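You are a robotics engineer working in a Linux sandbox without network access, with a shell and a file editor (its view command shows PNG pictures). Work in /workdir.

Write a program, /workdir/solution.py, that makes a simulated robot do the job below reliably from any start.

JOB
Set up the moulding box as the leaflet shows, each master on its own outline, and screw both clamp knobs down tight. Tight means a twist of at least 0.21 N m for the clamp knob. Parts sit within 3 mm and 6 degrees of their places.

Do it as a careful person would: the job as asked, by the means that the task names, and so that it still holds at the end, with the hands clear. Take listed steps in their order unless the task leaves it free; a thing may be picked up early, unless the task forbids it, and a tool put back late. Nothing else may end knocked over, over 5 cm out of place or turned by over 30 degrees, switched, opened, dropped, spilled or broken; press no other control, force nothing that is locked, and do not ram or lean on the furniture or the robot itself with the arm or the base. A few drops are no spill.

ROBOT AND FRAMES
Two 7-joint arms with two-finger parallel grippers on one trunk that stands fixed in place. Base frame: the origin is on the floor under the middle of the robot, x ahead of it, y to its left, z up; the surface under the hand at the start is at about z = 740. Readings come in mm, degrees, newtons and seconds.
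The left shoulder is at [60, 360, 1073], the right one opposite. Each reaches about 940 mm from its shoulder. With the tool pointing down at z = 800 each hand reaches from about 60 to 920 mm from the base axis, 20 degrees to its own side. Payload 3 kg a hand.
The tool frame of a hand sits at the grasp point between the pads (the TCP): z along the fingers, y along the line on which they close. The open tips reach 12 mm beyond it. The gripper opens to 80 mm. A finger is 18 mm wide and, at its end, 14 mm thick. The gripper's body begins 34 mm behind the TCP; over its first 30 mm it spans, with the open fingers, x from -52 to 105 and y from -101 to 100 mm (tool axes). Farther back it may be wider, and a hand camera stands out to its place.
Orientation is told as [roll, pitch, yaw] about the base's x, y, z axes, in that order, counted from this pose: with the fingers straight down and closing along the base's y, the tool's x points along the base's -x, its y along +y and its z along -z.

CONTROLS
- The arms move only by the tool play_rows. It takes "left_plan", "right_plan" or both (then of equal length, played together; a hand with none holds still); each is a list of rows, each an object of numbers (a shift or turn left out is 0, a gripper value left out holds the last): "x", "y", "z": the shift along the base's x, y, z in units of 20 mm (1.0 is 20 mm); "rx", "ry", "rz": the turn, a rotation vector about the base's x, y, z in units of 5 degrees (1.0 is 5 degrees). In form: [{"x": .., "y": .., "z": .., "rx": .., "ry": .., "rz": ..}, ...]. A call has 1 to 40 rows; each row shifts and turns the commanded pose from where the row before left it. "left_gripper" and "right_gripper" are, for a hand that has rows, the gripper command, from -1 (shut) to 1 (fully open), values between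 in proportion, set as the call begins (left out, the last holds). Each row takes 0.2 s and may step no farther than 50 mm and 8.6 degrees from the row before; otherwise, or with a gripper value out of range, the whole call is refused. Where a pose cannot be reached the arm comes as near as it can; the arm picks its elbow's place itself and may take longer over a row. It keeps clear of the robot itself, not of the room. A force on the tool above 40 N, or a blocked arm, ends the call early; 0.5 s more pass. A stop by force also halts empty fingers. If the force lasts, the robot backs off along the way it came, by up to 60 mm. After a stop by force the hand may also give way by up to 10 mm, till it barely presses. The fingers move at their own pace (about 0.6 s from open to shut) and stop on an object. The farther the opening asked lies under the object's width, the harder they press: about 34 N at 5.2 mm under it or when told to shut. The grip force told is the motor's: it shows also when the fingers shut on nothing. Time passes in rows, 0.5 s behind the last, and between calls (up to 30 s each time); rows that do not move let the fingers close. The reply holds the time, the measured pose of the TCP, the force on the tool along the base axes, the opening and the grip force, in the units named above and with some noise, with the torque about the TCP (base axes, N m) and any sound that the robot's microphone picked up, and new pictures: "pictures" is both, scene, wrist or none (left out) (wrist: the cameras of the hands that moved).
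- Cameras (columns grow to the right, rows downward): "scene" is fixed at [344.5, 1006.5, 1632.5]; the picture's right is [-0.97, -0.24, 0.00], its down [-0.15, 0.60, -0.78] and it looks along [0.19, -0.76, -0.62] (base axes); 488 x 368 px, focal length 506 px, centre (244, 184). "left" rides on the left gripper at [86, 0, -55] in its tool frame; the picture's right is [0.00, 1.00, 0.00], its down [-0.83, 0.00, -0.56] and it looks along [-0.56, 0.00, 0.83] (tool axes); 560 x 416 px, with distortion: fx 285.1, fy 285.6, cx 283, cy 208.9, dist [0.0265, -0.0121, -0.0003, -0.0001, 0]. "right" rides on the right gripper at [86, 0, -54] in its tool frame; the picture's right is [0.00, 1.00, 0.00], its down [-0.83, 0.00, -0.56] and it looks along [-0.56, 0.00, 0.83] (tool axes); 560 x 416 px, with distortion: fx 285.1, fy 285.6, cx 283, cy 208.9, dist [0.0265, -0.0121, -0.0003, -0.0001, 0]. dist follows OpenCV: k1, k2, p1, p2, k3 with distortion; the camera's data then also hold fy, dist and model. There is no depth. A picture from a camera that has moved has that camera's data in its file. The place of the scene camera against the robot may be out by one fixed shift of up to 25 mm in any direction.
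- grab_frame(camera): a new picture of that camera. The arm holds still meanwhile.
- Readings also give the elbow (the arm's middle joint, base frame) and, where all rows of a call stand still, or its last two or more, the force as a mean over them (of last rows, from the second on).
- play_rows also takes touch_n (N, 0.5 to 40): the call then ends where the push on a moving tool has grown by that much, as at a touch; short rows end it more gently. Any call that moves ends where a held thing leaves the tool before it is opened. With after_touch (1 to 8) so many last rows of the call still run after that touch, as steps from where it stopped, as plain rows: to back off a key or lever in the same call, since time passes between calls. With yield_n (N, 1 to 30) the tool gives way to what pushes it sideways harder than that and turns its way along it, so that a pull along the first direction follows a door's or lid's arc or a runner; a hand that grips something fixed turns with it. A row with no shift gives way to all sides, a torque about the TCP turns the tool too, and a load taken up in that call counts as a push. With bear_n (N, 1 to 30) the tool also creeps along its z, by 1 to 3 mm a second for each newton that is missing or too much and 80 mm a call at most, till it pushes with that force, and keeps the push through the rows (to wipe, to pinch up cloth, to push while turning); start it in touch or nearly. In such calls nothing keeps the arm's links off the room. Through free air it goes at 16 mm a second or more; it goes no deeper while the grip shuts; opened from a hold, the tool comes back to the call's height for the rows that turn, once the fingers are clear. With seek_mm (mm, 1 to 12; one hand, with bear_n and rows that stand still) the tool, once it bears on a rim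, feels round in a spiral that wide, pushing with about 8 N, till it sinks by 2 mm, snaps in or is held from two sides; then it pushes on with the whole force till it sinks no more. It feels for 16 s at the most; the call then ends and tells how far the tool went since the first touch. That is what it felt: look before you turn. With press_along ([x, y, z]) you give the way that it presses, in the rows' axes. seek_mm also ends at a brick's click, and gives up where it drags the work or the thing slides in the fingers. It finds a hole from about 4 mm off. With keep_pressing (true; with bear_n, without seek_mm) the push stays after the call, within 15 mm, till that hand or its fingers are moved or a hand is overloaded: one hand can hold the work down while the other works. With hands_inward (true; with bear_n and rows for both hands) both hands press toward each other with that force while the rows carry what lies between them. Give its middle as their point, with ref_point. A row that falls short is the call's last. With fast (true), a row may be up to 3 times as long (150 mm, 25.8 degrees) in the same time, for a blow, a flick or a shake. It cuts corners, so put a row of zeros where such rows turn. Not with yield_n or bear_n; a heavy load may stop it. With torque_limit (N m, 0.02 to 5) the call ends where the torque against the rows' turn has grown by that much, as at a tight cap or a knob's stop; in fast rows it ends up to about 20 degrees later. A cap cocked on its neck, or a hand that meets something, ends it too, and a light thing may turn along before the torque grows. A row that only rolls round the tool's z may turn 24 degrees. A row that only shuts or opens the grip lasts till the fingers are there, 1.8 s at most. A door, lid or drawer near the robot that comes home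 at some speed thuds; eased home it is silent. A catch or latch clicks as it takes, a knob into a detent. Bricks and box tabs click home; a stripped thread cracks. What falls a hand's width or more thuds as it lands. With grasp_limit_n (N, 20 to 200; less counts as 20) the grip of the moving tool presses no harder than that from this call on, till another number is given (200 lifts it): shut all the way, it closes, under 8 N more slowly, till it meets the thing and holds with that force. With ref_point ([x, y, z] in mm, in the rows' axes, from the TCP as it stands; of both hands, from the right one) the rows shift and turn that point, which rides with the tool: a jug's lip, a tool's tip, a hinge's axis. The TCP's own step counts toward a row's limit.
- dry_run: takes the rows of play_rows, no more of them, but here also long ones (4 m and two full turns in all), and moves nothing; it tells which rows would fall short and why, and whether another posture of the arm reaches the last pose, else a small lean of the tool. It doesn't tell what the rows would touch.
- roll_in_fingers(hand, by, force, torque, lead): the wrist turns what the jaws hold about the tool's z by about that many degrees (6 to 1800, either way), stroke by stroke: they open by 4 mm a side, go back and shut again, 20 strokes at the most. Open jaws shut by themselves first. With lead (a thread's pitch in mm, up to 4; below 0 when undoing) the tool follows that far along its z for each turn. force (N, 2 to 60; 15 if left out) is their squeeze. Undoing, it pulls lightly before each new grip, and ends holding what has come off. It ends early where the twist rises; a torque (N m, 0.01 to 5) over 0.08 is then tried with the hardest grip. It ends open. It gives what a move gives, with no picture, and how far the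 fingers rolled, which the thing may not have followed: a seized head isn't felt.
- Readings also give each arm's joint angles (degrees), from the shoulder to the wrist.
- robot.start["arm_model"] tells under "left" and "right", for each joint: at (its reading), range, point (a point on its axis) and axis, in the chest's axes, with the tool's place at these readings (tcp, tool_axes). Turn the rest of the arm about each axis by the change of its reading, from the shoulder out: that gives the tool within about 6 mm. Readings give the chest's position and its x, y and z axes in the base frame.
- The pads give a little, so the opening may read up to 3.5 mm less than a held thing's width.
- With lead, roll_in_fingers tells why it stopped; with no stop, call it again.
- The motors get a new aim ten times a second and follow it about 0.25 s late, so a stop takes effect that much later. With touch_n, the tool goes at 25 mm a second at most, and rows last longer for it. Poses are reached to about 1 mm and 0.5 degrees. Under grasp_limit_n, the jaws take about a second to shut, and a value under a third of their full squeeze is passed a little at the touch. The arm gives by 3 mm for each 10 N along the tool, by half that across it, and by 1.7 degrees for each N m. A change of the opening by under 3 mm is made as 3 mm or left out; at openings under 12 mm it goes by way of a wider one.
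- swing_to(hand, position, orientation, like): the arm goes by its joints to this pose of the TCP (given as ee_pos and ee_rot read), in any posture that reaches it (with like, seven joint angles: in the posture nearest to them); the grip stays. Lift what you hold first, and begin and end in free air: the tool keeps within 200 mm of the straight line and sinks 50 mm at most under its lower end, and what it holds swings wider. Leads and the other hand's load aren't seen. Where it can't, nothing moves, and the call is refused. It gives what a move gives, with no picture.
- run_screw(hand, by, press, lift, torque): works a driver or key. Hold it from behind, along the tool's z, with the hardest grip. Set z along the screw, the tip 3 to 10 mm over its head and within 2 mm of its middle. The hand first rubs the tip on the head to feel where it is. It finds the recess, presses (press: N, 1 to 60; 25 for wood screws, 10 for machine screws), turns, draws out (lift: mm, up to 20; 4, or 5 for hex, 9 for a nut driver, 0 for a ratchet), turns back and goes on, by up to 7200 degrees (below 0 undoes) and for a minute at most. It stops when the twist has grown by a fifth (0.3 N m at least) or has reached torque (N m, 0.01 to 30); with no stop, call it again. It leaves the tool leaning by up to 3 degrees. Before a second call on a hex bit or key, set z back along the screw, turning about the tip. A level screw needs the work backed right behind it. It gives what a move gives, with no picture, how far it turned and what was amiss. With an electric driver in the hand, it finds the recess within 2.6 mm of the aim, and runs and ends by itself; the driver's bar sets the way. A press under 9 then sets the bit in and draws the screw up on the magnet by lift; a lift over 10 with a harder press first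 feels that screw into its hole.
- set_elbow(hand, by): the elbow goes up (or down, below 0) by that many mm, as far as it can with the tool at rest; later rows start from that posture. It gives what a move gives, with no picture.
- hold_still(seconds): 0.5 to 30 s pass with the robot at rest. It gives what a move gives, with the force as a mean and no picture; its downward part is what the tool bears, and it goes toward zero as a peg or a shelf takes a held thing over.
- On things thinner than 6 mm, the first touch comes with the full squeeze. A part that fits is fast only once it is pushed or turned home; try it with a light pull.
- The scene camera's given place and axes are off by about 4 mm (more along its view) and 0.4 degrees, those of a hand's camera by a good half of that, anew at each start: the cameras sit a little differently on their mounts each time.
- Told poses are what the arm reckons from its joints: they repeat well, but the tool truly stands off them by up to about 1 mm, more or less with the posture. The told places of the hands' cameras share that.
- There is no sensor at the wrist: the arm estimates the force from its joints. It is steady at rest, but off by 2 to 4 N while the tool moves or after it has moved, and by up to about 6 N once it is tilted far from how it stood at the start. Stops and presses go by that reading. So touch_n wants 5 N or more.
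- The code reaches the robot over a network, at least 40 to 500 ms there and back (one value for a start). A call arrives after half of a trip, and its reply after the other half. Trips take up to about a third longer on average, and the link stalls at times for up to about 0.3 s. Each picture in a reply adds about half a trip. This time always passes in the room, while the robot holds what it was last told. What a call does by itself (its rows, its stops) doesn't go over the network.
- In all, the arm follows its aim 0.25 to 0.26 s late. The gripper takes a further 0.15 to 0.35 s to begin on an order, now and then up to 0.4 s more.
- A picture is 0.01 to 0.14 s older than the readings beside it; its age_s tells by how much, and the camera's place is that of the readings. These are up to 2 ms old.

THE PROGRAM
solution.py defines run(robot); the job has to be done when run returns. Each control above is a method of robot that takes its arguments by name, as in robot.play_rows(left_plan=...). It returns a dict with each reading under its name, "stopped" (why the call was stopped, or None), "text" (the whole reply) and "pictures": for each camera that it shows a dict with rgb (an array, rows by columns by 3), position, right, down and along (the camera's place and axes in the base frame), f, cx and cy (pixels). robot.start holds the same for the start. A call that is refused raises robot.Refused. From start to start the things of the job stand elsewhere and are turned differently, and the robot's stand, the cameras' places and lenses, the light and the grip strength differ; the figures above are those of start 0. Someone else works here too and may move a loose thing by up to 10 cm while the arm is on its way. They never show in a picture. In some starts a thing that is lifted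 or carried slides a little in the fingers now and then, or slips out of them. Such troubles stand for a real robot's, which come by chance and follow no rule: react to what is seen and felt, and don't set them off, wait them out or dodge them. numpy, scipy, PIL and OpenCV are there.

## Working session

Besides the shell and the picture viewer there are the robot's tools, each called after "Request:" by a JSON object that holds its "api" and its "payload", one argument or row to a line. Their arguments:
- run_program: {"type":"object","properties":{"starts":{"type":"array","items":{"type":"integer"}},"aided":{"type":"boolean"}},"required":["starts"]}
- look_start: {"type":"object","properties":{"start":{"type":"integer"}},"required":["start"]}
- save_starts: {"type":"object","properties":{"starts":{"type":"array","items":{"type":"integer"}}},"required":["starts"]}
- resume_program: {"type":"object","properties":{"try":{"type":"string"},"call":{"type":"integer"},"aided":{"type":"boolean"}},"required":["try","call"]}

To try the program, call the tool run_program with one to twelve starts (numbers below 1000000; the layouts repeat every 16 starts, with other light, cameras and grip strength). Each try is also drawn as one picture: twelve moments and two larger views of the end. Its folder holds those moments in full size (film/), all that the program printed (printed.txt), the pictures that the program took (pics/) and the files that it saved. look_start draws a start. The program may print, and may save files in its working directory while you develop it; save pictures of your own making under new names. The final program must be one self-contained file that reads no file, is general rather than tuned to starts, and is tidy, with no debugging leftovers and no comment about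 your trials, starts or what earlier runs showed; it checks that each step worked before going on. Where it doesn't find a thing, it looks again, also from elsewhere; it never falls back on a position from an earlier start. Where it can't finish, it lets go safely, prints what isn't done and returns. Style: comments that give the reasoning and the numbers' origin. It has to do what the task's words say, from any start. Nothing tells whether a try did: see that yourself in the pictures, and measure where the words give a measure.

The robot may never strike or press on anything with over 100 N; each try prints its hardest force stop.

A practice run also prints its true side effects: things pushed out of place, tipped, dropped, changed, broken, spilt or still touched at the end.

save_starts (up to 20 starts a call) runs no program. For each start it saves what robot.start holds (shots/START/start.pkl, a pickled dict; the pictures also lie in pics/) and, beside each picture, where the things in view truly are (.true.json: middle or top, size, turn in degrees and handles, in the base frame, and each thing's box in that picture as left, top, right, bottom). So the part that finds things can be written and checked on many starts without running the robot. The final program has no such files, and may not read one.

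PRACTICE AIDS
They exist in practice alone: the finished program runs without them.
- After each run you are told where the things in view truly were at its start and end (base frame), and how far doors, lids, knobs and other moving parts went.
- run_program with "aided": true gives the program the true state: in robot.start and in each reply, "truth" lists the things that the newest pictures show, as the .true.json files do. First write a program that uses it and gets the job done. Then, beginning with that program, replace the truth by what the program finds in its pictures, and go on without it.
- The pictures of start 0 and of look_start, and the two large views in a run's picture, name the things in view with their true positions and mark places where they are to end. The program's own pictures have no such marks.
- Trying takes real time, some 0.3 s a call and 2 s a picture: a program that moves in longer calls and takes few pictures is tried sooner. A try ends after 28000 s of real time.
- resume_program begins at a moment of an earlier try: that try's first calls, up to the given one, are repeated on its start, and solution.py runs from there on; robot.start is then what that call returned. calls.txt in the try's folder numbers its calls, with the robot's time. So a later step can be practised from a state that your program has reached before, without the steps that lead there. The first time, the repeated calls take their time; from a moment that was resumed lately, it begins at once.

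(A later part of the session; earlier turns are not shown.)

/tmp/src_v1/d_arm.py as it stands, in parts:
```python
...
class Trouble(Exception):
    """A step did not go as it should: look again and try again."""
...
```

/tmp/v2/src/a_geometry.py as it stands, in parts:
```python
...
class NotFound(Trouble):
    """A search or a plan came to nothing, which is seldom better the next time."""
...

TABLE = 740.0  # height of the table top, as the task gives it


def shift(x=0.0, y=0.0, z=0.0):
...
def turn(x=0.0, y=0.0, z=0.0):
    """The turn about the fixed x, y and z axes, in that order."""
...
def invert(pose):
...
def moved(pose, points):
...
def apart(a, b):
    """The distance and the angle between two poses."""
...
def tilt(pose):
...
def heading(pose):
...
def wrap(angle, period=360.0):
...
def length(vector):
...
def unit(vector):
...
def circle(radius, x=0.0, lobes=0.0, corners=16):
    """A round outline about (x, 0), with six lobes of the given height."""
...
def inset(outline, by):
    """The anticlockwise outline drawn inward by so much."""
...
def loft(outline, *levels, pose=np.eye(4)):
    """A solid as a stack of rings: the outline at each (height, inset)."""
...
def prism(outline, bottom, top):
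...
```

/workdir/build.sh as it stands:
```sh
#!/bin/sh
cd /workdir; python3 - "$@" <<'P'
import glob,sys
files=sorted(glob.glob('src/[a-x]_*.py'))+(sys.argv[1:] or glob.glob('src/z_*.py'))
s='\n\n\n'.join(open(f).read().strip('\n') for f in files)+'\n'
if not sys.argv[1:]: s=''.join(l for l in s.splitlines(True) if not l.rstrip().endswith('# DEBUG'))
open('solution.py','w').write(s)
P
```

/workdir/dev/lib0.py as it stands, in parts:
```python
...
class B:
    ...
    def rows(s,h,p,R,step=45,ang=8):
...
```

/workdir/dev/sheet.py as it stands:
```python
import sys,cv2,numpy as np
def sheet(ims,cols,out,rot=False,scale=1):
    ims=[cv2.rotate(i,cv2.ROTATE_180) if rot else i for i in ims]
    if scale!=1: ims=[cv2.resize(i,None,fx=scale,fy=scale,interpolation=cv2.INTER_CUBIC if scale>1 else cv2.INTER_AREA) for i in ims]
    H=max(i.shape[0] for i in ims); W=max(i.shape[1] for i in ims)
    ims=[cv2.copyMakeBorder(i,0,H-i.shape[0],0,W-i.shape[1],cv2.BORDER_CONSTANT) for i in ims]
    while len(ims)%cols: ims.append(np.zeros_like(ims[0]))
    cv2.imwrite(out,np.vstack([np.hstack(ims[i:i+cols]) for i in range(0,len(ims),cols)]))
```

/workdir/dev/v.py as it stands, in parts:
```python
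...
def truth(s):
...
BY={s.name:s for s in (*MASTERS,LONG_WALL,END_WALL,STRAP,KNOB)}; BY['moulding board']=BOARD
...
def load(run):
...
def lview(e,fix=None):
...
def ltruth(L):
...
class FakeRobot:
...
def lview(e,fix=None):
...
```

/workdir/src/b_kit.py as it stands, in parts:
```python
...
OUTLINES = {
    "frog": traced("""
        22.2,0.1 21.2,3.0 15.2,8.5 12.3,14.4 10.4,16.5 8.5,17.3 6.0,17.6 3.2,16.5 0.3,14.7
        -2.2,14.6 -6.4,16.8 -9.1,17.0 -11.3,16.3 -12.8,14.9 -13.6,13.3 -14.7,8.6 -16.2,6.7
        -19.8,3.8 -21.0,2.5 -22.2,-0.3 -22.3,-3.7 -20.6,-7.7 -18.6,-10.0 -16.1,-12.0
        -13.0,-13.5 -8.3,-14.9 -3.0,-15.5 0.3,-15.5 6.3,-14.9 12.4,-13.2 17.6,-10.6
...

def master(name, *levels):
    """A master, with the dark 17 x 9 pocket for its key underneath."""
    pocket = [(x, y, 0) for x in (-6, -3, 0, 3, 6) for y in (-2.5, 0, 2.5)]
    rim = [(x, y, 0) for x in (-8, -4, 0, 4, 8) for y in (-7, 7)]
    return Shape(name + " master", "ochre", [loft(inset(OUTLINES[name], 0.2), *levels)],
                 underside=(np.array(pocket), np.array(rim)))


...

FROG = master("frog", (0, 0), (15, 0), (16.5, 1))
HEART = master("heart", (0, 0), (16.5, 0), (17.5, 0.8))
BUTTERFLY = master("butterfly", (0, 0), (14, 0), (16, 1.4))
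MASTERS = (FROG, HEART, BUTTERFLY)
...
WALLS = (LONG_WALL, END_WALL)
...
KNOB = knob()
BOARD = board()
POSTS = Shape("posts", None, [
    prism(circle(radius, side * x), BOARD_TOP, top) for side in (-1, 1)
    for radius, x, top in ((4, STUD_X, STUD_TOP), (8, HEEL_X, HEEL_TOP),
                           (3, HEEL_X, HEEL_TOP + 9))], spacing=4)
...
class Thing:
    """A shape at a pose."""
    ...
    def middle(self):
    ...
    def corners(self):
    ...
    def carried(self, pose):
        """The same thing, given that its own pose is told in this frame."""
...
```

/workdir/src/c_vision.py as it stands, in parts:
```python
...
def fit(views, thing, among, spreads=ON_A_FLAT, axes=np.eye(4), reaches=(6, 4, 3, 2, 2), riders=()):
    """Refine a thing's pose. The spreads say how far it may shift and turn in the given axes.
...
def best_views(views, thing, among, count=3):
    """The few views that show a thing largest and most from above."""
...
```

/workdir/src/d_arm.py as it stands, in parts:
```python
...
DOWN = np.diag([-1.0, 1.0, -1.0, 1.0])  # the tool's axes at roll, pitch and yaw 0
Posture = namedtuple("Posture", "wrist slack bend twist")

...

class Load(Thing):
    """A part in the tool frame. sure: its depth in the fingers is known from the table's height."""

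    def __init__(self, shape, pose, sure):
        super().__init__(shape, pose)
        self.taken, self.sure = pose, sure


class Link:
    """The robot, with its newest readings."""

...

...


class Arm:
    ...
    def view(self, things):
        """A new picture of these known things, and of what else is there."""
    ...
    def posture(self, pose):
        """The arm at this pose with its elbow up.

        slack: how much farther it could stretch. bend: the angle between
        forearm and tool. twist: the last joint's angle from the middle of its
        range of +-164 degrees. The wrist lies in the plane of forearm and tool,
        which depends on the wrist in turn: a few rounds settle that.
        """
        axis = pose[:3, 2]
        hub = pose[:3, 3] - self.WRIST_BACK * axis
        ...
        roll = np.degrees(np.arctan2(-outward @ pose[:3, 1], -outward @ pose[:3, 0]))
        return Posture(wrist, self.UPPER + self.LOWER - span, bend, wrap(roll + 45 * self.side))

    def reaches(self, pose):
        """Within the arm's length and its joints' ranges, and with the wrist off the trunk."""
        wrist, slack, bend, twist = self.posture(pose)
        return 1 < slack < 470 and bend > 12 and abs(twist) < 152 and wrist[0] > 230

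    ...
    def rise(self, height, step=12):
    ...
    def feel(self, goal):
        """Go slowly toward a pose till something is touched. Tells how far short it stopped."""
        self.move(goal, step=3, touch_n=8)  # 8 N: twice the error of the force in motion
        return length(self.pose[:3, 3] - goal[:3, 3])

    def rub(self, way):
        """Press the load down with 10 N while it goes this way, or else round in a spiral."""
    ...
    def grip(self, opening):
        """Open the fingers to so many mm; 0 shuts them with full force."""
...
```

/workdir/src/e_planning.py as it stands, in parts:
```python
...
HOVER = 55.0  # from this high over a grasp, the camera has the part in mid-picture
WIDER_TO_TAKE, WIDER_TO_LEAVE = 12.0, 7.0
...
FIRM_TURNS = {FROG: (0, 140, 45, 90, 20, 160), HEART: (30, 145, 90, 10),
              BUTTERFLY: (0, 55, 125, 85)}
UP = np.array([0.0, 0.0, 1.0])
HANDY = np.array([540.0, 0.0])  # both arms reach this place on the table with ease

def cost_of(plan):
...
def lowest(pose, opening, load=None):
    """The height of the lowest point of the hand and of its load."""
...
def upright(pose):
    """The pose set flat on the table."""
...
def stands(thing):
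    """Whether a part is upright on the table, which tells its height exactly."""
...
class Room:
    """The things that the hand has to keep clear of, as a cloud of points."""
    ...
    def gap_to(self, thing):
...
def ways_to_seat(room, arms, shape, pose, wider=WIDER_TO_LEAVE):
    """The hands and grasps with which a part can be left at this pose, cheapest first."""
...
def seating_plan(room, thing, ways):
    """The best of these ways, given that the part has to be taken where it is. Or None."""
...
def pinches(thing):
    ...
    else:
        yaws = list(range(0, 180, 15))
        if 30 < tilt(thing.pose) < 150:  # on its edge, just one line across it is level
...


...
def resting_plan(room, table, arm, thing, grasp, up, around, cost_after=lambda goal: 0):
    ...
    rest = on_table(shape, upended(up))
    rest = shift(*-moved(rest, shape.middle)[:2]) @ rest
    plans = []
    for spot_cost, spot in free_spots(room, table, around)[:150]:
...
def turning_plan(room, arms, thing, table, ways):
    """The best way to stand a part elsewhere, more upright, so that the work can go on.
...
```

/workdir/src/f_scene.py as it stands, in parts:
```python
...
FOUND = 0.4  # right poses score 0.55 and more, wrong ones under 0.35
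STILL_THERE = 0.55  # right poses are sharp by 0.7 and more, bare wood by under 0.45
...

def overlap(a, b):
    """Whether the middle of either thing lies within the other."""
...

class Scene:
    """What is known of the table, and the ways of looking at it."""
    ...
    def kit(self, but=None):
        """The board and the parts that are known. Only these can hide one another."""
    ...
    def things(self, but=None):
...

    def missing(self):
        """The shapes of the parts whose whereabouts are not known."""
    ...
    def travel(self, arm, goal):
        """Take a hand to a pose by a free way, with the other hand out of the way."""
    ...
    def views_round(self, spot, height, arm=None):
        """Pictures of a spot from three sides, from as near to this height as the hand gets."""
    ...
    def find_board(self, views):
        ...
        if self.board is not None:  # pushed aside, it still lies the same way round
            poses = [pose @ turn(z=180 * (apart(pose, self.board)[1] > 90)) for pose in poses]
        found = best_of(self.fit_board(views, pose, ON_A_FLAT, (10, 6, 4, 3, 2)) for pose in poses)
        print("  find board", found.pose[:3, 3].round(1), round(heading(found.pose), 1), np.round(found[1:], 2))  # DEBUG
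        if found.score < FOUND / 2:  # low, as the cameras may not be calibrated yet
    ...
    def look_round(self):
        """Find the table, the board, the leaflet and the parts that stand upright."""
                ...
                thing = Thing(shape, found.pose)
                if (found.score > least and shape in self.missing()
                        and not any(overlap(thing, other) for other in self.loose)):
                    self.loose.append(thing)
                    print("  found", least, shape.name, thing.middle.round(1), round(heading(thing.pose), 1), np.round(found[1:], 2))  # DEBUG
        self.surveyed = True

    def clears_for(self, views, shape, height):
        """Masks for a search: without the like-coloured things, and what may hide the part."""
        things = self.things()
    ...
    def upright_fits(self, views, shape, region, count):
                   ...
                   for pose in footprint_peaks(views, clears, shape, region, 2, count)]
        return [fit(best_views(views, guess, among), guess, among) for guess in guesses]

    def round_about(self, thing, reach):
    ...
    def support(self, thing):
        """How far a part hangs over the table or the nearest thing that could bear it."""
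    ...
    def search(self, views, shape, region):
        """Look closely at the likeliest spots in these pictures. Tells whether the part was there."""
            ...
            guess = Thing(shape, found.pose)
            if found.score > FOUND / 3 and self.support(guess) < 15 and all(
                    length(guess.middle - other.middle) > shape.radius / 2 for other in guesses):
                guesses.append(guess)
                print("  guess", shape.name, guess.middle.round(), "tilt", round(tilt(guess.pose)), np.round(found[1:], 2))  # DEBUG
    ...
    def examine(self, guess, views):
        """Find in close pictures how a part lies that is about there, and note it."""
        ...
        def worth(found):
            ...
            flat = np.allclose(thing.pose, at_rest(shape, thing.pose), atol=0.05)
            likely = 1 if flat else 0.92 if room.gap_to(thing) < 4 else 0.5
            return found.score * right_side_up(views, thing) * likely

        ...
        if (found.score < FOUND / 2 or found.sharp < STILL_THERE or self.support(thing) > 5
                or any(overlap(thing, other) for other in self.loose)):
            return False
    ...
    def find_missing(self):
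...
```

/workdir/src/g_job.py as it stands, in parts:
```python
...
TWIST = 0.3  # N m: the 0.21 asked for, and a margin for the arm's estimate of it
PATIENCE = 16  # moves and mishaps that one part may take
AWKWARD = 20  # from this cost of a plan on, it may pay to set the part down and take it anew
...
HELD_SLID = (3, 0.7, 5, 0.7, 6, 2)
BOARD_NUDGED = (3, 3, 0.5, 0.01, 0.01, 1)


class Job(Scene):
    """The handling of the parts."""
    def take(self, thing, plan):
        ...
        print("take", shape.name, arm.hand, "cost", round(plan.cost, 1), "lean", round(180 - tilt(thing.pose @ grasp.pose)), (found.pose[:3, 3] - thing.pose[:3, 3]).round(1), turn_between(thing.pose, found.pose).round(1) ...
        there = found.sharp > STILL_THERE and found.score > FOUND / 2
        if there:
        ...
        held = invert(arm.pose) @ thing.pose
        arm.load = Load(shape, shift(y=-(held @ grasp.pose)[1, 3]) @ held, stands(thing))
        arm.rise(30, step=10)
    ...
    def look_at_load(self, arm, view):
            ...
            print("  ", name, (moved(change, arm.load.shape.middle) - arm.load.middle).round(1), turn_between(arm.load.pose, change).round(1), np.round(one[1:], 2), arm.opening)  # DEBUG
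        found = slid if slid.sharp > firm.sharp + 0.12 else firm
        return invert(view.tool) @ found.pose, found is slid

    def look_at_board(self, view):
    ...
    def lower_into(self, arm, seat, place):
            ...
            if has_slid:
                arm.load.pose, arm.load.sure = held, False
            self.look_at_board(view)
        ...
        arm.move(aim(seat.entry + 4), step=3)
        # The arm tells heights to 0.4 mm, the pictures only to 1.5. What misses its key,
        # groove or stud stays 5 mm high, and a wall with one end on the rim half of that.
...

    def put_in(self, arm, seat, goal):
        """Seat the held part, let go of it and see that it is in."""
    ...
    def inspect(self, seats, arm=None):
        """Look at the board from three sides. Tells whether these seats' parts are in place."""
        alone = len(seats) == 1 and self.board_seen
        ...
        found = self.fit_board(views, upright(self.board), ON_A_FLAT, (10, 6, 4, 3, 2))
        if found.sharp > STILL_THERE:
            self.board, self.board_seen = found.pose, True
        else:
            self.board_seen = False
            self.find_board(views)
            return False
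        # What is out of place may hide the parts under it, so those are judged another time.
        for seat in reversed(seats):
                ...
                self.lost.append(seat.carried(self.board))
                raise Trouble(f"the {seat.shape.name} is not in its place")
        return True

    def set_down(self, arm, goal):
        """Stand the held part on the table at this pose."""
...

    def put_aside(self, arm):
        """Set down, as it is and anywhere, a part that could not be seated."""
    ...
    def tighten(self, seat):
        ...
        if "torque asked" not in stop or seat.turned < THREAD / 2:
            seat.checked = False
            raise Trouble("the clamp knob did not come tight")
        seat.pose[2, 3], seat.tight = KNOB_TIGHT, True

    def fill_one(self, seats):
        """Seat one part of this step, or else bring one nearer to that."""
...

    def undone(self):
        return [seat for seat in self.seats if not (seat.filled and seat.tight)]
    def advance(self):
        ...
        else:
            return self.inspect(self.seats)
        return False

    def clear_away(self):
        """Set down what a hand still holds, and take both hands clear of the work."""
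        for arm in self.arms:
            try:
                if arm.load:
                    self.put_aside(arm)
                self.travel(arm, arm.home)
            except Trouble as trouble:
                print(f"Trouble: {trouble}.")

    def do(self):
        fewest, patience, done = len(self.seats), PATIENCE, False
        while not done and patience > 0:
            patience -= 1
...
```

View /tmp/a.png

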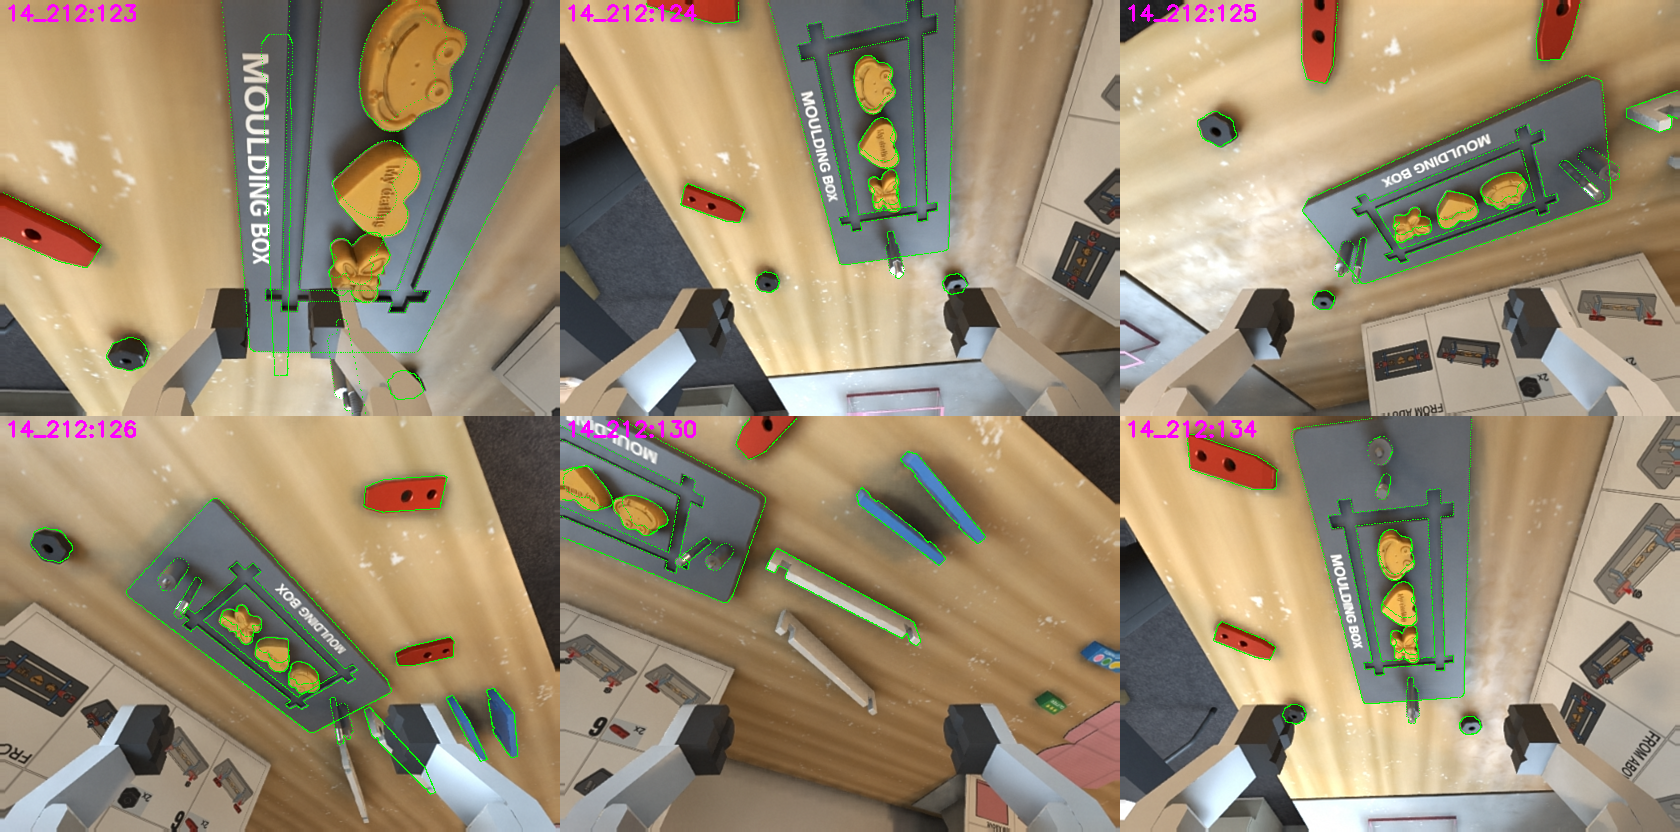

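```bash
cd /workdir; python3 - <<'P'
import re
def sub(f,a,b,n=1):
    s=open('src/'+f).read(); assert s.count(a)>=1,(f,a); assert n==0 or s.count(a)==n,(f,a,s.count(a)); open('src/'+f,'w').write(s.replace(a,b))
# relief
sub('b_kit.py','''def master(name, *levels):
    """A master, with the dark 17 x 9 pocket for its key underneath."""
''','''def master(name, shoulder, top, bevel, relief):
    """A master, with a relief on top and the dark 17 x 9 pocket for its key underneath."""
    body = loft(inset(OUTLINES[name], 0.2), (0, 0), (shoulder, 0), (top, bevel))
''')
sub('b_kit.py','''[loft(inset(OUTLINES[name], 0.2), *levels)],''','''[body, prism(circle(6), top, relief)],''')
sub('b_kit.py','''FROG = master("frog", (0, 0), (15, 0), (16.5, 1))
HEART = master("heart", (0, 0), (16.5, 0), (17.5, 0.8))
BUTTERFLY = master("butterfly", (0, 0), (14, 0), (16, 1.4))''','''FROG = master("frog", 15, 16.5, 1, 17.7)
HEART = master("heart", 16.8, 17.8, 0.8, 18.5)
BUTTERFLY = master("butterfly", 14, 16, 1.4, 18.5)''')
# swivel
sub('d_arm.py','"wrist slack bend twist"','"wrist slack swivel bend twist"')
sub('d_arm.py','''        slack: how much farther it could stretch. bend: the angle between
        forearm and tool. twist: the last joint's angle from the middle of its
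        range of +-164 degrees. The wrist lies in the plane of forearm and tool,
        which depends on the wrist in turn: a few rounds settle that.
''','''        slack: how much farther it could stretch. bend: the angle between
        forearm and tool. swivel and twist: the angles of the joints before and
        after that, from the middle of their ranges of +-164 degrees. The wrist
        lies in the plane of forearm and tool, which depends on the wrist in
        turn: a few rounds settle that.
''')
sub('d_arm.py','''        return Posture(wrist, self.UPPER + self.LOWER - span, bend, wrap(roll + 45 * self.side))
''','''        swivel = np.degrees(np.arccos(unit(np.cross(forearm, axis)) @ unit(np.cross(UP, forearm))))
        return Posture(wrist, self.UPPER + self.LOWER - span, swivel, bend,
                       wrap(roll + 45 * self.side))
''')
sub('d_arm.py','''        wrist, slack, bend, twist = self.posture(pose)
        return 1 < slack < 470 and bend > 12 and abs(twist) < 152 and wrist[0] > 230''','''        wrist, slack, swivel, bend, twist = self.posture(pose)
        return 1 < slack < 470 and swivel < 125 and bend > 12 and abs(twist) < 152 and wrist[0] > 230''')
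sub('e_planning.py','''UP = np.array([0.0, 0.0, 1.0])
''','')
sub('a_geometry.py','''TABLE = 740.0  # height of the table top, as the task gives it
''','''TABLE = 740.0  # height of the table top, as the task gives it
UP = np.array([0.0, 0.0, 1.0])
''')
P
./build.sh dev/tail.py; cd dev; export OMP_NUM_THREADS=1; python3 - <<'P'
from v import *
import re
j=Job(FakeRobot(0)); rows=[]
for d in sorted(glob.glob('/workdir/runs/014_*')):
    for l in open(d+'/replies.txt'):
        m=re.search(r'(\w+)_ee_pos: (\[.*?\]) \| \w+_ee_rot: (\[.*?\]).*joint angles: (\[.*?\])',l)
        if m:
            T=shift(*eval(m[2]))@turn(*eval(m[3]))@DOWN; q=eval(m[4]); a=j.arms[m[1]=='right']; p=a.posture(T)
            rows.append((abs(q[4]),p.swivel,q[5],p.bend,q[2],'reach' in l and 'set_' not in l and 'joint' in l.split('reach')[1][:90], d[-3:],re.findall(r'joint \d at its end',l)))
R=np.array([r[:5] for r in rows]); print(len(R), np.percentile(np.abs(R[:,0]-R[:,1]),[50,90,99,100]))
for r in [r for r in rows if r[0]>75 or r[1]>75][::4]: print(np.round(r[:5]),r[6:])
print([ (r[6],r[7],np.round(r[:5])) for r in rows if r[7]])
P
```

```text
3213 [  9.13678103  21.53836366  73.03715005 127.69822875]
[75. 80. 47. 50. -9.] ('208', [])
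[72. 76. 49. 52. -8.] ('208', [])
[ 35. 108. -17.   5. -48.] ('209', [])
[ 83.  82.  35.  33. -10.] ('209', [])
[88. 87. 34. 32. -8.] ('209', [])
[  5. 133. -33.  34.  57.] ('209', [])
[ 33. 119. -24.  17.  24.] ('209', [])
[ 34. 114. -21.  16.  28.] ('209', [])
[ 21. 100.  -9.  24.  41.] ('211', [])
[164. 166.  35.  33. -19.] ('212', [])
[158. 165.  41.  32. -53.] ('212', [])
[142. 141.  35.  37.  10.] ('212', [])
[142. 142.  38.  40.   9.] ('212', [])
[82. 81. 24. 23. -2.] ('212', [])
[ 33.  97.   4.  50. -61.] ('212', [])
[ 35.  94.   7.  50. -64.] ('212', [])
[  5.  99. -12.  15.  35.] ('212', [])
[72. 87.  2. 15. 31.] ('212', [])
[ 15. 108. -16.  13.  28.] ('214', [])
[ 17.  98. -12.  13.  34.] ('214', [])
[154. 157.  38.  33. -23.] ('215', [])
[150. 154.  32.  28. -24.] ('215', [])
[109. 115.  26.  40. -26.] ('215', [])
[105. 111.  26.  38. -28.] ('215', [])
[ 88.  96.  35.  46. -21.] ('215', [])
[ 86.  94.  36.  46. -21.] ('215', [])
[77. 81. 50. 54. -8.] ('215', [])
[78. 82. 50. 53. -6.] ('215', [])
[24. 77. -1. 15. 30.] ('217', [])
[ 70.  80.  22.  32. -19.] ('218', [])
[('209', ['joint 6 at its end'], array([  5., 133., -33.,  34.,  57.])), ('212', ['joint 5 at its end'], array([164., 167.,  47.,  38., -48.]))]
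```

```bash
cd /workdir; cat > dev/ed.py <<'P'
def sub(f,a,b,n=1):
    p='/workdir/src/'+f; s=open(p).read(); assert s.count(a)>=1,(f,a); assert n==0 or s.count(a)==n,(f,a,s.count(a)); open(p,'w').write(s.replace(a,b))
def between(f,a,b,new):
    p='/workdir/src/'+f; s=open(p).read(); i=s.index(a); j=s.index(b,i) if b else len(s); open(p,'w').write(s[:i]+new+s[j:])
P
cd dev; python3 - <<'P'
from ed import *
sub('d_arm.py','swivel < 125','swivel < 110')
between('d_arm.py','class Load(Thing):','class Link:','''class Load(Thing):
    """A part in the tool frame. taken: how it lay there when the fingers shut."""

    def __init__(self, shape, pose):
        super().__init__(shape, pose)
        self.taken = pose


''')
sub('d_arm.py','self.move(goal, step=3, touch_n=8)','self.move(goal, step=2, touch_n=8)')
sub('e_planning.py','yaws = list(range(0, 180, 15))','yaws = FIRM_TURNS.get(shape, range(0, 180, 15))')
sub('e_planning.py','''    rest = shift(*-moved(rest, shape.middle)[:2]) @ rest
''','''    # Where the finger tips stand out under the part, it is let go that much higher.
    lift = max(0, TABLE + 1.5 - lowest(rest @ grasp.pose, grasp.width + WIDER_TO_TAKE))
    rest = shift(*-moved(rest, shape.middle)[:2], lift) @ rest
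''')
between('f_scene.py','def overlap(a, b):','class Scene:','')
sub('f_scene.py','''    def missing(self):''','''    def clashes(self, thing):
        """Whether a good part of a thing would lie within a known one, which cannot be."""
        core = moved(thing.pose, 0.6 * thing.shape.skin + 0.4 * thing.shape.middle)
        for other in self.kit():
            points, (low, high) = moved(invert(other.pose), core), other.shape.bounds.T
            if other.shape is not POSTS and ((low < points) & (points < high)).all(1).mean() > 0.2:
                return True
        return False

    def missing(self):''')
sub('f_scene.py','''                if (found.score > least and shape in self.missing()
                        and not any(overlap(thing, other) for other in self.loose)):
''','''                if found.score > least and shape in self.missing() and not self.clashes(thing):
''')
sub('f_scene.py','''        self.surveyed = True
''','''        self.surveyed = True
        if self.missing():  # the hands cannot keep clear of what is not known
            self.find_missing()
''')
sub('f_scene.py','''        return [fit(best_views(views, guess, among), guess, among) for guess in guesses]''',
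'''        return [fit(best_views(views, guess, among), guess, among)
                for guess in guesses if not self.clashes(guess)]''')
sub('f_scene.py','''            if found.score > FOUND / 3 and self.support(guess) < 15 and all(
                    length(guess.middle - other.middle) > shape.radius / 2 for other in guesses):
''','''            new = all(length(guess.middle - other.middle) > shape.radius / 2 for other in guesses)
            if new and found.score > FOUND / 3 and self.support(guess) < 15:
''')
sub('f_scene.py','''            likely = 1 if flat else 0.92 if room.gap_to(thing) < 4 else 0.5
''','''            likely = (0 if self.clashes(thing) else 1 if flat
                      else 0.92 if room.gap_to(thing) < 4 else 0.5)
''')
sub('f_scene.py','''                or any(overlap(thing, other) for other in self.loose)):''','''                or self.clashes(thing)):''')
sub('f_scene.py','''            poses = [pose @ turn(z=180 * (apart(pose, self.board)[1] > 90)) for pose in poses]
''','''            poses = [pose @ turn(z=180 * (apart(pose, self.board)[1] > 90))
                     for pose in [upright(self.board), *poses]]
''')
sub('g_job.py','PATIENCE = 16','PATIENCE = 24')
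sub('g_job.py','there = found.sharp > STILL_THERE and found.score > FOUND / 2','''# A white wall in the shade takes on the table's colour, so sharp edges alone may do.
        there = found.sharp > STILL_THERE and found.sharp + found.score > 0.75''')
sub('g_job.py',' @ held, stands(thing))',' @ held)')
sub('g_job.py','''        found = slid if slid.sharp > firm.sharp + 0.12 else firm
        return invert(view.tool) @ found.pose, found is slid
''','''        if slid.sharp < firm.sharp + 0.12:
            return invert(view.tool) @ firm.pose, False
        # One picture tells the distance along the line of sight poorly,
        # but it is known that a part never slides into the hand.
        held, sight = invert(view.tool) @ slid.pose, -arm.mount[:3, 3]
        inward = max(0, -(held @ invert(arm.load.taken))[2, 3])
        return shift(*sight * inward / sight[2]) @ held, True
''')
sub('g_job.py','arm.load.pose, arm.load.sure = held, False','arm.load.pose = held')
between('g_job.py','''        # The arm tells heights to 0.4 mm''','    def put_in','''        # What misses its key, groove or stud stays 4 mm high or more, and a wall with one end
        # on the rim half of that. The arm tells heights to 0.4 mm unless the part has slid;
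        # the pictures tell them in any case, but only to 1.5 mm.
        down = (upright(self.board) @ place @ invert(arm.load.taken))[2, 3]
        low_enough = max(down + 1.5, aim(2)[2, 3])
        arm.feel(aim(min(0, down - aim(0)[2, 3]) - 5))
        print("   stopped", (arm.pose[:3, 3] - aim(0)[:3, 3]).round(2), "high %.1f" % (arm.pose[2, 3] - down))  # DEBUG
        is_wall, along = seat.shape in WALLS, (self.board @ place)[:3, 0]
        for slide in (0, 3.5, -7, 0) if is_wall else (0, 0):
            if arm.pose[2, 3] > (down + 0.9 if is_wall else low_enough):
                arm.rub(slide * along)
                print("   RUB", slide, (arm.pose[:3, 3] - aim(0)[:3, 3]).round(2), "high %.1f" % (arm.pose[2, 3] - down), self.link.readings["stopped"])  # DEBUG
        return arm.pose[2, 3] < low_enough

''')
sub('g_job.py','''        if found.sharp > STILL_THERE:
            self.board, self.board_seen = found.pose, True
        else:
            self.board_seen = False
            self.find_board(views)
            return False
''','''        self.board_seen = found.sharp > STILL_THERE
        if self.board_seen:
            self.board = found.pose
        elif alone:
            raise Trouble("the board is no longer where it was")
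        else:
            self.find_board(views)
            self.board_seen = True
''')
sub('g_job.py','''        """Look at the board from three sides. Tells whether these seats' parts are in place."""''','''        """Look at the board from three sides, and see that these seats' parts are in place."""''')
sub('g_job.py','''is not in its place")
        return True
''','''is not in its place")
''')
sub('g_job.py','''            return self.inspect(self.seats)
''','''            self.inspect(self.seats)
            return True
''')
between('g_job.py','    def set_down(self','    def put_aside','''    def let_go(self, arm):
        """Lower the held part till it touches, and open the fingers."""
        arm.feel(shift(z=TABLE - 15 - lowest(arm.pose, arm.opening, arm.load)) @ arm.pose)
        thing, arm.load = arm.load.carried(arm.pose), None
        print("  set down", thing.shape.name, thing.middle.round(1), "low %.1f" % (thing.corners[:, 2].min() - TABLE), "tilt", round(tilt(thing.pose)))  # DEBUG
        self.loose.append(thing)
        arm.grip(arm.opening + WIDER_TO_TAKE)
        arm.rise(max(HOVER, thing.corners[:, 2].max() + 25 - lowest(arm.pose, arm.opening)))
        return thing

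    def set_down(self, arm, goal):
        """Stand the held part on the table at this pose."""
        shape = arm.load.shape
        self.travel(arm, shift(z=40) @ goal @ invert(arm.load.pose))
        arm.load.pose = self.look_at_load(arm, arm.view(self.things()))[0]
        at = goal @ invert(arm.load.pose)
        arm.move(shift(z=max(20, TABLE + 20 - lowest(at, arm.opening))) @ at, step=8)
        thing = self.let_go(arm)
        if tilt(thing.pose) < 4:
            thing.pose = upright(thing.pose)
            return
        views = self.views_round(thing.middle, 80 + shape.radius)
        self.loose.remove(thing)
        if not self.examine(thing, views):
            self.lost.append(thing)
            raise Trouble(f"the {shape.name} did not stay where it was set down")

''')
between('g_job.py','    def fill_one(self','    def undone','''    def best_move(self, parts, due):
        """The best thing to do with one of these parts, while these seats are due. Or None."""
        rooms = {part: Room(self.things(but=part)) for part in parts}
        ways = {(part, seat): ways_to_seat(room, self.arms, seat.shape, self.board @ seat.pose)
                for part, room in rooms.items()
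                for seat in self.seats if seat.shape is part.shape and not seat.filled}
        moves = [Move(part, seat, seating_plan(rooms[part], part, ways[part, seat]))
                 for part, seat in ways if seat in due]

        def cost_with_twin(move):
            twin = [cost_of(plan) for part, seat, plan in moves if part.shape is move.part.shape
                    and part is not move.part and seat is not move.seat]
            return cost_of(move.plan) + 0.9 * min([*twin, 2 * AWKWARD])

        best = min(moves, key=cost_with_twin, default=Move(None, None, None))
        for part in parts if cost_of(best.plan) > AWKWARD else ():
            onward = sorted((way for pair in ways if pair[0] is part for way in ways[pair]), key=cost_of)
            detour = turning_plan(rooms[part], self.arms, part, self.table, onward)
            print("  detour", part.shape.name, round(cost_of(detour), 1), "direct", round(cost_of(best.plan), 1))  # DEBUG
            if cost_of(detour) < cost_of(best.plan):
                return Move(part, None, detour)
        return best if best.plan else None

    def fill_one(self, due):
        """Fill one of these seats, or else come nearer to that."""
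        def at_hand():
            return [part for part in self.loose if any(part.shape is seat.shape for seat in due)]

        if not at_hand():
            self.find_missing()
            if not at_hand():
                raise NotFound(f"the {due[0].shape.name} is not to be found")
            return
        # What has fallen on the board is in the way of the others, whether it is due or not.
        plate = Room([Thing(BOARD, self.board)])
        fallen = [part for part in self.loose if not stands(part) and plate.gap_to(part) < 4]
        move = self.best_move(fallen, due) or self.best_move(at_hand(), due)
        if not move:
            part = at_hand()[0]
            self.loose.remove(part)
            self.lost.append(part)  # perhaps it lies otherwise than it seemed to
            raise NotFound(f"no hand can get at the {part.shape.name}")
        if self.take(move.part, move.plan):
            if move.seat:
                self.put_in(move.plan.arm, move.seat, move.plan.goal)
            else:
                self.set_down(move.plan.arm, move.plan.goal)

''')
sub('g_job.py','''BOARD_NUDGED = (3, 3, 0.5, 0.01, 0.01, 1)
''','''BOARD_NUDGED = (3, 3, 0.5, 0.01, 0.01, 1)
Move = namedtuple("Move", "part seat plan")  # with no seat, the part is set down on the table
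''')
between('g_job.py','    def clear_away(self','    def do(self','''    def clear_away(self):
        """Set down what a hand still holds, at worst where it is, and take both hands clear."""
        for arm in self.arms:
            for set_down in (self.put_aside, self.let_go):
                try:
                    if arm.load:
                        set_down(arm)
                    self.travel(arm, arm.home)
                    break
                except Trouble as trouble:
                    print(f"Trouble: {trouble}.")

''')
sub('g_job.py','''                print(f"Trouble: {trouble}.")
                if isinstance(trouble, Dropped):''','''                print(f"Trouble: {trouble}.")
                for seat in self.seats:  # a mishap may have knocked what was in place
                    seat.checked = False
                if isinstance(trouble, Dropped):''')
sub('g_job.py','''            seat.checked = False
            raise Trouble("the clamp knob did not come tight")''','''            raise Trouble("the clamp knob did not come tight")''')
P
cd ..; ./build.sh dev/tail.py; cd dev; cat t26.py; cat t38.py; cat t40.py; cat t22.py
```

```text
# initial search offline on logs
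from v import *
np.set_printoptions(suppress=True,linewidth=200,legacy="1.25")
for run in sys.argv[1:]:
    L=load(run); n=int(run.split('_')[1]); j=Job(FakeRobot(n%16 if n%16 or 1 else 0))
    it=iter(L)
    def nv(fix):
        e=next(it); e=dict(e); e['loose']=[]; 
        return lview(e,np.eye(4))
    j.overview=lambda:[nv(0) for _ in range(4)]
    j.views_round=lambda *a:[nv(0) for _ in range(3)]
    t0=time.time(); print(run); j.look_round(); print(j.table.min(0),j.table.max(0),[m.name for m in j.missing()],'cpu %.1f'%(time.time()-t0))
# search + examine on logged pictures: t38.py RUN name first_far first_near
from v import *
np.set_printoptions(suppress=True,linewidth=200,legacy="1.25")
run,name=sys.argv[1:3]; L=load(run); n=int(run.split('_')[1])
far=list(map(int,sys.argv[3].split(','))); near=list(map(int,sys.argv[4].split(','))) if len(sys.argv)>4 else []
j=ljob(L[far[0]],n%16); j.table=find_table([lview(e) for e in L[:4]]); print(j.table[[0,2]])
for s in j.seats: s.checked=True
j.views_round=lambda *a:[lview(L[i]) for i in near]
if not near: j.examine=lambda *a:False
t0=time.time(); print(j.search([lview(L[i]) for i in far],BY[name],j.table),'cpu %.1f'%(time.time()-t0))
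# offline: a wall lies flat; plan until it is seated
from t22 import *
import solution
rng=np.random.default_rng(int(sys.argv[1])); shape=BY[sys.argv[2]]
for s in map(int,sys.argv[3:]):
    j=mkjob(s)
    for m in j.missing(): j.loose.append(Thing(m,shift(*{0:(928,-202),10:(923,-336)}.get(s,(500,-400)),740)))
    for st in j.seats:
        if st.shape is shape: break
        j.loose.remove(next(t for t in j.loose if t.shape is st.shape)); st.filled=st.checked=True
    ws=[t for t in j.loose if t.shape is shape]; w=ws[rng.integers(2)]
    j.loose.remove([t for t in ws if t is not w][0]); st.filled=st.checked=True
    side=rng.choice([-1,1]); 
    for side in (side,-side):
        p=on_table(shape,w.pose@shift(y=-side*5)@turn(x=side*90))
        if Room(j.things(but=w)).gap_to(Thing(shape,p))>0: break
    w.pose=p; print('start',s,show(w.pose),'gap %.0f'%Room(j.things(but=w)).gap_to(w)); fake(j); t0=time.time()
    for i in range(5):
        if w not in j.loose and not any(t.shape is shape for t in j.loose): break
        try: j.advance()
        except Trouble as e: print('TROUBLE',e); break
    print('  cpu %.1f'%(time.time()-t0))
# offline: plan the whole job on the true layout
from v import *
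np.set_printoptions(suppress=True,precision=1,linewidth=200)
def mkjob(s):
    j=Job(FakeRobot(s)); T=truth(s)
    j.board=true_pose([t for t in T if t['name']=='moulding board'][0])
    j.loose=[Thing(BY[t['name']],true_pose(t)) for t in T if t['name'] in BY and t['name']!='moulding board' and t['centre'][1]>-480]
    j.leaflet=find_leaflet(startviews(s),Thing(BOARD,j.board))
    standing=np.vstack([t.corners for t in j.things()]); j.table=rectangle(standing[:,0].min()-15,1014,standing[:,1].min()-15,716); j.surveyed=True; j.inspect=lambda *a:None; j.views_round=lambda *a:None
    return j
def goto(arm,P):
    arm.link.readings[arm.hand+'_ee_pos']=P[:3,3]; arm.link.readings[arm.hand+'_ee_rot']=Rotation.from_matrix((P@DOWN)[:3,:3]).as_euler('xyz',degrees=True)
def fake(j,verbose=True):
    def go(arm,P):
        r=Room(j.things()).route(arm,P); goto(arm,P); return len(r)
    def take(thing,plan):
        a=plan.arm; at=thing.pose@plan.grasp.pose; go(a,shift(z=HOVER)@at); j.loose.remove(thing); a.load=Thing(thing.shape,invert(plan.grasp.pose)); a.link.readings[a.hand+'_width']=plan.grasp.width; goto(a,shift(z=30)@at)
        p=a.posture(at); q=a.posture(plan.goal@plan.grasp.pose)
        if verbose: print('  %-16s %-5s cost %4.1f lean %2.0f->%2.0f slack %3.0f %3.0f twist %4.0f %4.0f'%(thing.shape.name,a.hand,plan.cost,180-tilt(at),180-tilt(plan.goal@plan.grasp.pose),p.slack,q.slack,p.twist,q.twist),end=' ')
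        return True
    def put_in(a,seat,goal):
        n=go(a,shift(z=max(STUD_TOP+12-seat.pose[2,3],seat.entry+30))@goal@invert(a.load.pose)); a.load=None; seat.filled=seat.checked=True; seat.pose=invert(j.board)@goal
        if verbose: print('route',n)
    def set_down(a,goal):
        n=go(a,shift(z=40)@goal@invert(a.load.pose)); sh=a.load.shape; a.load=None
        if tilt(goal)<45: goal=shift(*goal[:2,3],TABLE)@turn(z=heading(goal))
        j.loose.append(Thing(sh,goal)); print('SET DOWN',j.loose[-1].middle.round(),'tilt %.0f'%tilt(goal)); goto(a,shift(z=max(55,j.loose[-1].corners[:,2].max()+25-lowest(a.pose,50)))@a.pose)
    def tighten(seat):
        room=Room(j.things(but=seat)); p=(ways_to_seat(room,j.arms,KNOB,j.board@seat.pose,12)+[None])[0]; seat.tight=True
        if p is None: print('  NO SCREW PLAN'); return
        at=p.goal@p.grasp.pose
        print('  screw',p.arm.hand,'lean %.0f slack %.0f'%(180-tilt(at),p.arm.posture(at).slack),'sweep clearance %.0f'%min(Room([Thing(LEAFLET,j.leaflet)]).clearance(p.arm,shift(z=-8)@at@turn(z=y),48) for y in range(0,360,15)))
    j.take,j.put_in,j.set_down,j.tighten=take,put_in,set_down,tighten
    j.find_missing=lambda:None
    for a in j.arms: goto(a,a.home)
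if __name__=='__main__':
  for s in map(int,sys.argv[1:]):
    j=mkjob(s); print('start',s,show(j.board),'leaflet',show(j.leaflet),[m.name for m in j.missing()])
    for m in j.missing():
        j.loose.append(Thing(m,shift(*{0:(928,-202),10:(923,-336)}.get(s,(500,-400)),740)))
    fake(j); t0=time.time()
    for i in range(18):
        if not j.undone(): break
        try: j.advance()
        except Trouble as e: print('TROUBLE',e); break
    print('  cpu %.1f'%(time.time()-t0))
```

```bash
cd /workdir/dev; export OMP_NUM_THREADS=1; sed -i 's/    t0=time.time(); print(run)/    j.find_missing=lambda:None; t0=time.time(); print(run)/' t26.py
(python3 t26.py $(for s in 208 209 210 211 212 213 214 215 217 218 219 220; do echo 14_$s; done) > /tmp/t26a.txt 2>&1 &
python3 t38.py 14_208 "long wall" 75,76,77 78,79,80; python3 t38.py 14_215 "butterfly master" 11,12,13 14,15,16;  python3 t38.py 14_212 "frog master" 20,21,22 23,24,25; python3 t40.py 1 "long wall" 0 2 5 8 14; wait); grep -v "found 0.75\|calibrate" /tmp/t26a.txt | cut -c1-150
```

```text
[[ 450. -424.]
 [1014.  716.]]
  guess long wall [780.  55. 845.] tilt 90 [   0.71    0.6  2456.83]
  guess long wall [ 864. -398.  780.] tilt 22 [  0.58   0.57 345.2 ]
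     [781.7  55.4 843.9] tilt 90 [   0.86    0.73 1073.25] 0.37
     [780.6  55.2 845. ] tilt 90 [   0.79    0.7  1626.3 ] 0.7
     [780.3  55.2 845. ] tilt 90 [   0.83    0.71 1057.76] 0.71
  examined long wall [780.3  55.2 845. ] tilt 90 -110 [   0.83    0.71 1057.76] support 0.0
True cpu 9.9
[[ 450. -424.]
 [1014.  716.]]
  guess butterfly master [ 680. -433.  749.] tilt 180 [  0.84   0.8  637.27]
     [ 680.3 -432.7  749.2] tilt 180 [  0.92   0.86 854.61] 0.86
     [ 680.2 -432.7  749.2] tilt 180 [  0.92   0.86 855.19] 0.86
     [ 680.2 -432.7  749.2] tilt 180 [  0.92   0.86 855.19] 0.86
  examined butterfly master [ 680.2 -432.7  749.2] tilt 180 -59 [  0.92   0.86 855.19] support 0.0
True cpu 8.1
[[ 450. -328.]
 [1014.  716.]]
  guess frog master [568. 175. 748.] tilt 178 [  0.84   0.8  571.04]
  guess frog master [963. 411. 761.] tilt 104 [  0.27   0.2  262.89]
  guess frog master [984. 421. 749.] tilt 0 [  0.22   0.14 222.18]
     [567.9 175.2 748.3] tilt 179 [  0.9    0.79 746.58] 0.39
     [567.9 175.2 748.8] tilt 180 [  0.89   0.78 758.86] 0.78
     [567.9 175.2 748.8] tilt 180 [  0.89   0.78 758.86] 0.78
  examined frog master [567.9 175.2 748.8] tilt 180 92 [  0.89   0.78 758.86] support 0.0
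True cpu 6.6
start 0 [793.0 220.4 745.0] rpy [90.0 0.0 -95.0] gap 38
  detour long wall 39.6 direct inf
  long wall        left  cost 39.6 lean 35->55 slack  58  97 twist  102  -67 SET DOWN [ 563. -261.  845.] tilt 90
  detour long wall 21.1 direct inf
  long wall        right cost 21.1 lean 50->40 slack  90 171 twist  -52  105 SET DOWN [ 563. -261.  762.] tilt 0
  long wall        right cost  2.6 lean  0-> 0 slack 277 188 twist   66    2 route 2
  cpu 9.9
start 2 [703.0 423.2 745.0] rpy [90.0 0.0 -92.0] gap 51
  detour long wall 36.1 direct inf
  long wall        left  cost 36.1 lean 35->55 slack 108 270 twist   88  -91 SET DOWN [545.  66. 845.] tilt 90
  detour long wall 22.3 direct inf
  long wall        left  cost 22.3 lean 50->40 slack  57 172 twist   66  -86 SET DOWN [725. 366. 762.] tilt 0
  long wall        left  cost  2.4 lean  0-> 0 slack 147 151 twist  -17  -22 route 3
  cpu 9.4
start 5 [694.9 429.0 745.0] rpy [-90.0 0.0 -78.0] gap 59
  detour long wall 37.9 direct inf
  long wall        left  cost 37.9 lean 35->55 slack 113 280 twist   94  -94 SET DOWN [604. 141. 845.] tilt 90
  detour long wall 23.3 direct inf
  long wall        left  cost 23.3 lean 55->35 slack 267 222 twist    1  -91 SET DOWN [604. 141. 762.] tilt 0
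  long wall        left  cost  4.0 lean  0-> 0 slack 222  30 twist  -25  -25 route 3
  cpu 7.4
start 8 [787.2 255.5 745.0] rpy [90.0 0.0 -107.0] gap 26
  detour long wall 37.5 direct inf
  long wall        left  cost 37.5 lean 35->55 slack  25  70 twist   97  -94 SET DOWN [566.  -6. 845.] tilt 90
  detour long wall 19.9 direct inf
  long wall        right cost 19.9 lean 35->55 slack 175 231 twist   77  -73 SET DOWN [566. -66. 762.] tilt 0
  long wall        right cost  2.5 lean  0-> 0 slack 226 116 twist   17   14 route 2
  cpu 8.0
start 14 [627.0 409.1 745.0] rpy [-90.0 0.0 -89.0] gap 30
  detour long wall 37.4 direct inf
  long wall        left  cost 37.4 lean 35->55 slack 148 204 twist   85  -88 SET DOWN [470. -86. 845.] tilt 90
  detour long wall 20.5 direct inf
  long wall        right cost 20.5 lean 50->40 slack 327 250 twist   -2  105 SET DOWN [470. -86. 762.] tilt 0
  long wall        left  cost  3.4 lean  0-> 0 slack 218 248 twist   32  -20 route 2
  cpu 7.5
14_208
  find board [609.9  -0.6 740. ] -99.2 [   0.82    0.64 4123.36]
[ 450. -424.] [1014.  716.] [] cpu 13.8
14_209
  find board [654.   41.8 740. ] -93.5 [   0.43    0.34 4745.56]
[ 402. -376.] [1014.  716.] [] cpu 13.4
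14_210
  find board [702.6  78.9 740. ] -90.6 [   0.43    0.32 4664.67]
  found 0.4 end wall [478.8 378.  762. ] 89.7 [  0.91   0.74 302.43]
  found 0.4 long wall [708. 424. 762.] 87.8 [  0.93   0.59 596.99]
[ 450. -370.] [1014.  716.] [] cpu 15.3
14_211
  find board [634.4 177.7 740. ] -116.9 [   0.83    0.65 4478.04]
[ 402. -268.] [1014.  716.] [] cpu 14.0
14_212
  find board [722.5 139.4 740. ] -86.1 [   0.73    0.56 4475.33]
  found 0.4 long wall [688.8 431.8 762. ] 89.3 [  0.94   0.73 528.92]
  found 0.4 butterfly master [ 792.  -261.6  749.2] 33.4 [  0.72   0.71 181.03]
[ 450. -328.] [1014.  716.] ['long wall'] cpu 14.0
14_213
  find board [740.1  47.4 740. ] 88.2 [   0.65    0.53 4429.36]
  found 0.4 long wall [798.7 407.4 762. ] 53.2 [  0.94   0.69 602.36]
[ 450. -376.] [1014.  716.] [] cpu 12.0
14_214
  find board [689.  109.3 740. ] -85.8 [   0.72    0.59 4553.17]
[ 402. -328.] [1014.  716.] [] cpu 11.5
14_215
  find board [659.1  50.9 740. ] -93.7 [   0.77    0.59 4793.25]
  found 0.4 butterfly master [ 718.1 -340.5  749.3] 37.6 [  0.74   0.74 191.95]
  found 0.4 end wall [518.4 209.3 762. ] 99.0 [  0.61   0.59 967.65]
[ 450. -424.] [1014.  716.] [] cpu 15.1
14_217
  find board [671.3 200.7 740. ] 85.2 [   0.6     0.45 4386.21]
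  found 0.4 end wall [544.7 501.5 762. ] 65.1 [  0.93   0.64 356.68]
[ 444. -274.] [1014.  716.] [] cpu 13.8
14_218
  find board [ 792.6 -113.3  740. ] 93.2 [   0.84    0.68 3769.73]
[ 492. -472.] [1014.  716.] [] cpu 11.3
14_219
  find board [763.8 179.5 740. ] -89.7 [   0.73    0.57 4070.59]
  found 0.4 butterfly master [ 689.  -206.   749.2] -46.1 [  0.75   0.75 182.51]
  found 0.4 heart master [639.7 223.  749.2] 82.1 [  0.62   0.62 757.79]
[ 498. -274.] [1014.  716.] [] cpu 14.9
14_220
  find board [663.8  85.5 740. ] -102.3 [   0.79    0.64 4743.18]
[ 396. -322.] [1014.  716.] [] cpu 12.3
```

```bash
cd /workdir/dev; export OMP_NUM_THREADS=1; cat > t43.py <<'P'
# survey on logs, against the truth
from v import *
import io,contextlib
np.set_printoptions(suppress=True,linewidth=200,legacy="1.25",precision=2)
for run in sys.argv[1:]:
    L=load(run); n=int(run.split('_')[1]); j=Job(FakeRobot(n%16)); it=iter(L); j.find_missing=lambda:None
    def nv():
        e=dict(next(it)); e['loose']=[]; return lview(e,np.eye(4))
    j.overview=lambda:[nv() for _ in range(4)]; j.views_round=lambda *a:[nv() for _ in range(3)]
    out=io.StringIO()
    with contextlib.redirect_stdout(out): j.look_round()
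    T=[t for t in (ltruth(L[:10]) or truth(n%16)) if t['name'] in BY and t['name']!='moulding board']
    bad=[]
    for th in j.loose:
        c=[t for t in T if t['name']==th.shape.name]
        if not c: continue
        t=min(c,key=lambda t:length(th.middle[:2]-t['centre'][:2])); d=length(th.middle[:2]-t['centre'][:2]); a=abs(wrap(heading(th.pose)-t['yaw'],th.shape.symmetry))
        if d>4 or (a>5 and th.shape is not KNOB): bad.append((th.shape.name,th.middle.round(),t['centre'],round(d),round(a)))
    print(run,'missing',[m.name for m in j.missing()],bad,flush=True)
P
R=$(ls -d ../runs/01[34]_* | sed 's/.*runs\/0//; s/start//'); A=$(echo "$R" | awk 'NR%2'); B=$(echo "$R" | awk 'NR%2==0'); (python3 t43.py $A > /tmp/a.txt 2>&1 & python3 t43.py $B > /tmp/b.txt 2>&1; wait); cat /tmp/a.txt /tmp/b.txt | cut -c1-250
```

```text
13_100 missing [] []
13_102 missing [] []
13_104 missing [] []
13_109 missing [] []
13_96 missing [] []
13_98 missing [] []
14_208 missing [] []
14_210 missing [] []
14_212 missing ['long wall'] []
14_214 missing [] []
14_217 missing [] []
14_219 missing [] []
13_101 missing [] []
13_103 missing [] []
13_106 missing [] []
13_111 missing [] []
13_97 missing [] []
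13_99 missing [] []
14_209 missing [] []
14_211 missing [] []
14_213 missing [] []
14_215 missing [] []
14_218 missing [] []
14_220 missing [] []
```

```bash
cd /workdir/dev; export OMP_NUM_THREADS=1; python3 mktail.py "{0:[('long wall','topple')],3:[('end wall','board')],7:[('butterfly','tumble'),('heart','tumble')],5:[('long wall','board')],8:[('strap','tumble'),('knob','board')]}"; cd ..; ./build.sh dev/tail2.py; python3 -c "import solution"
```

```text
(no output)
```

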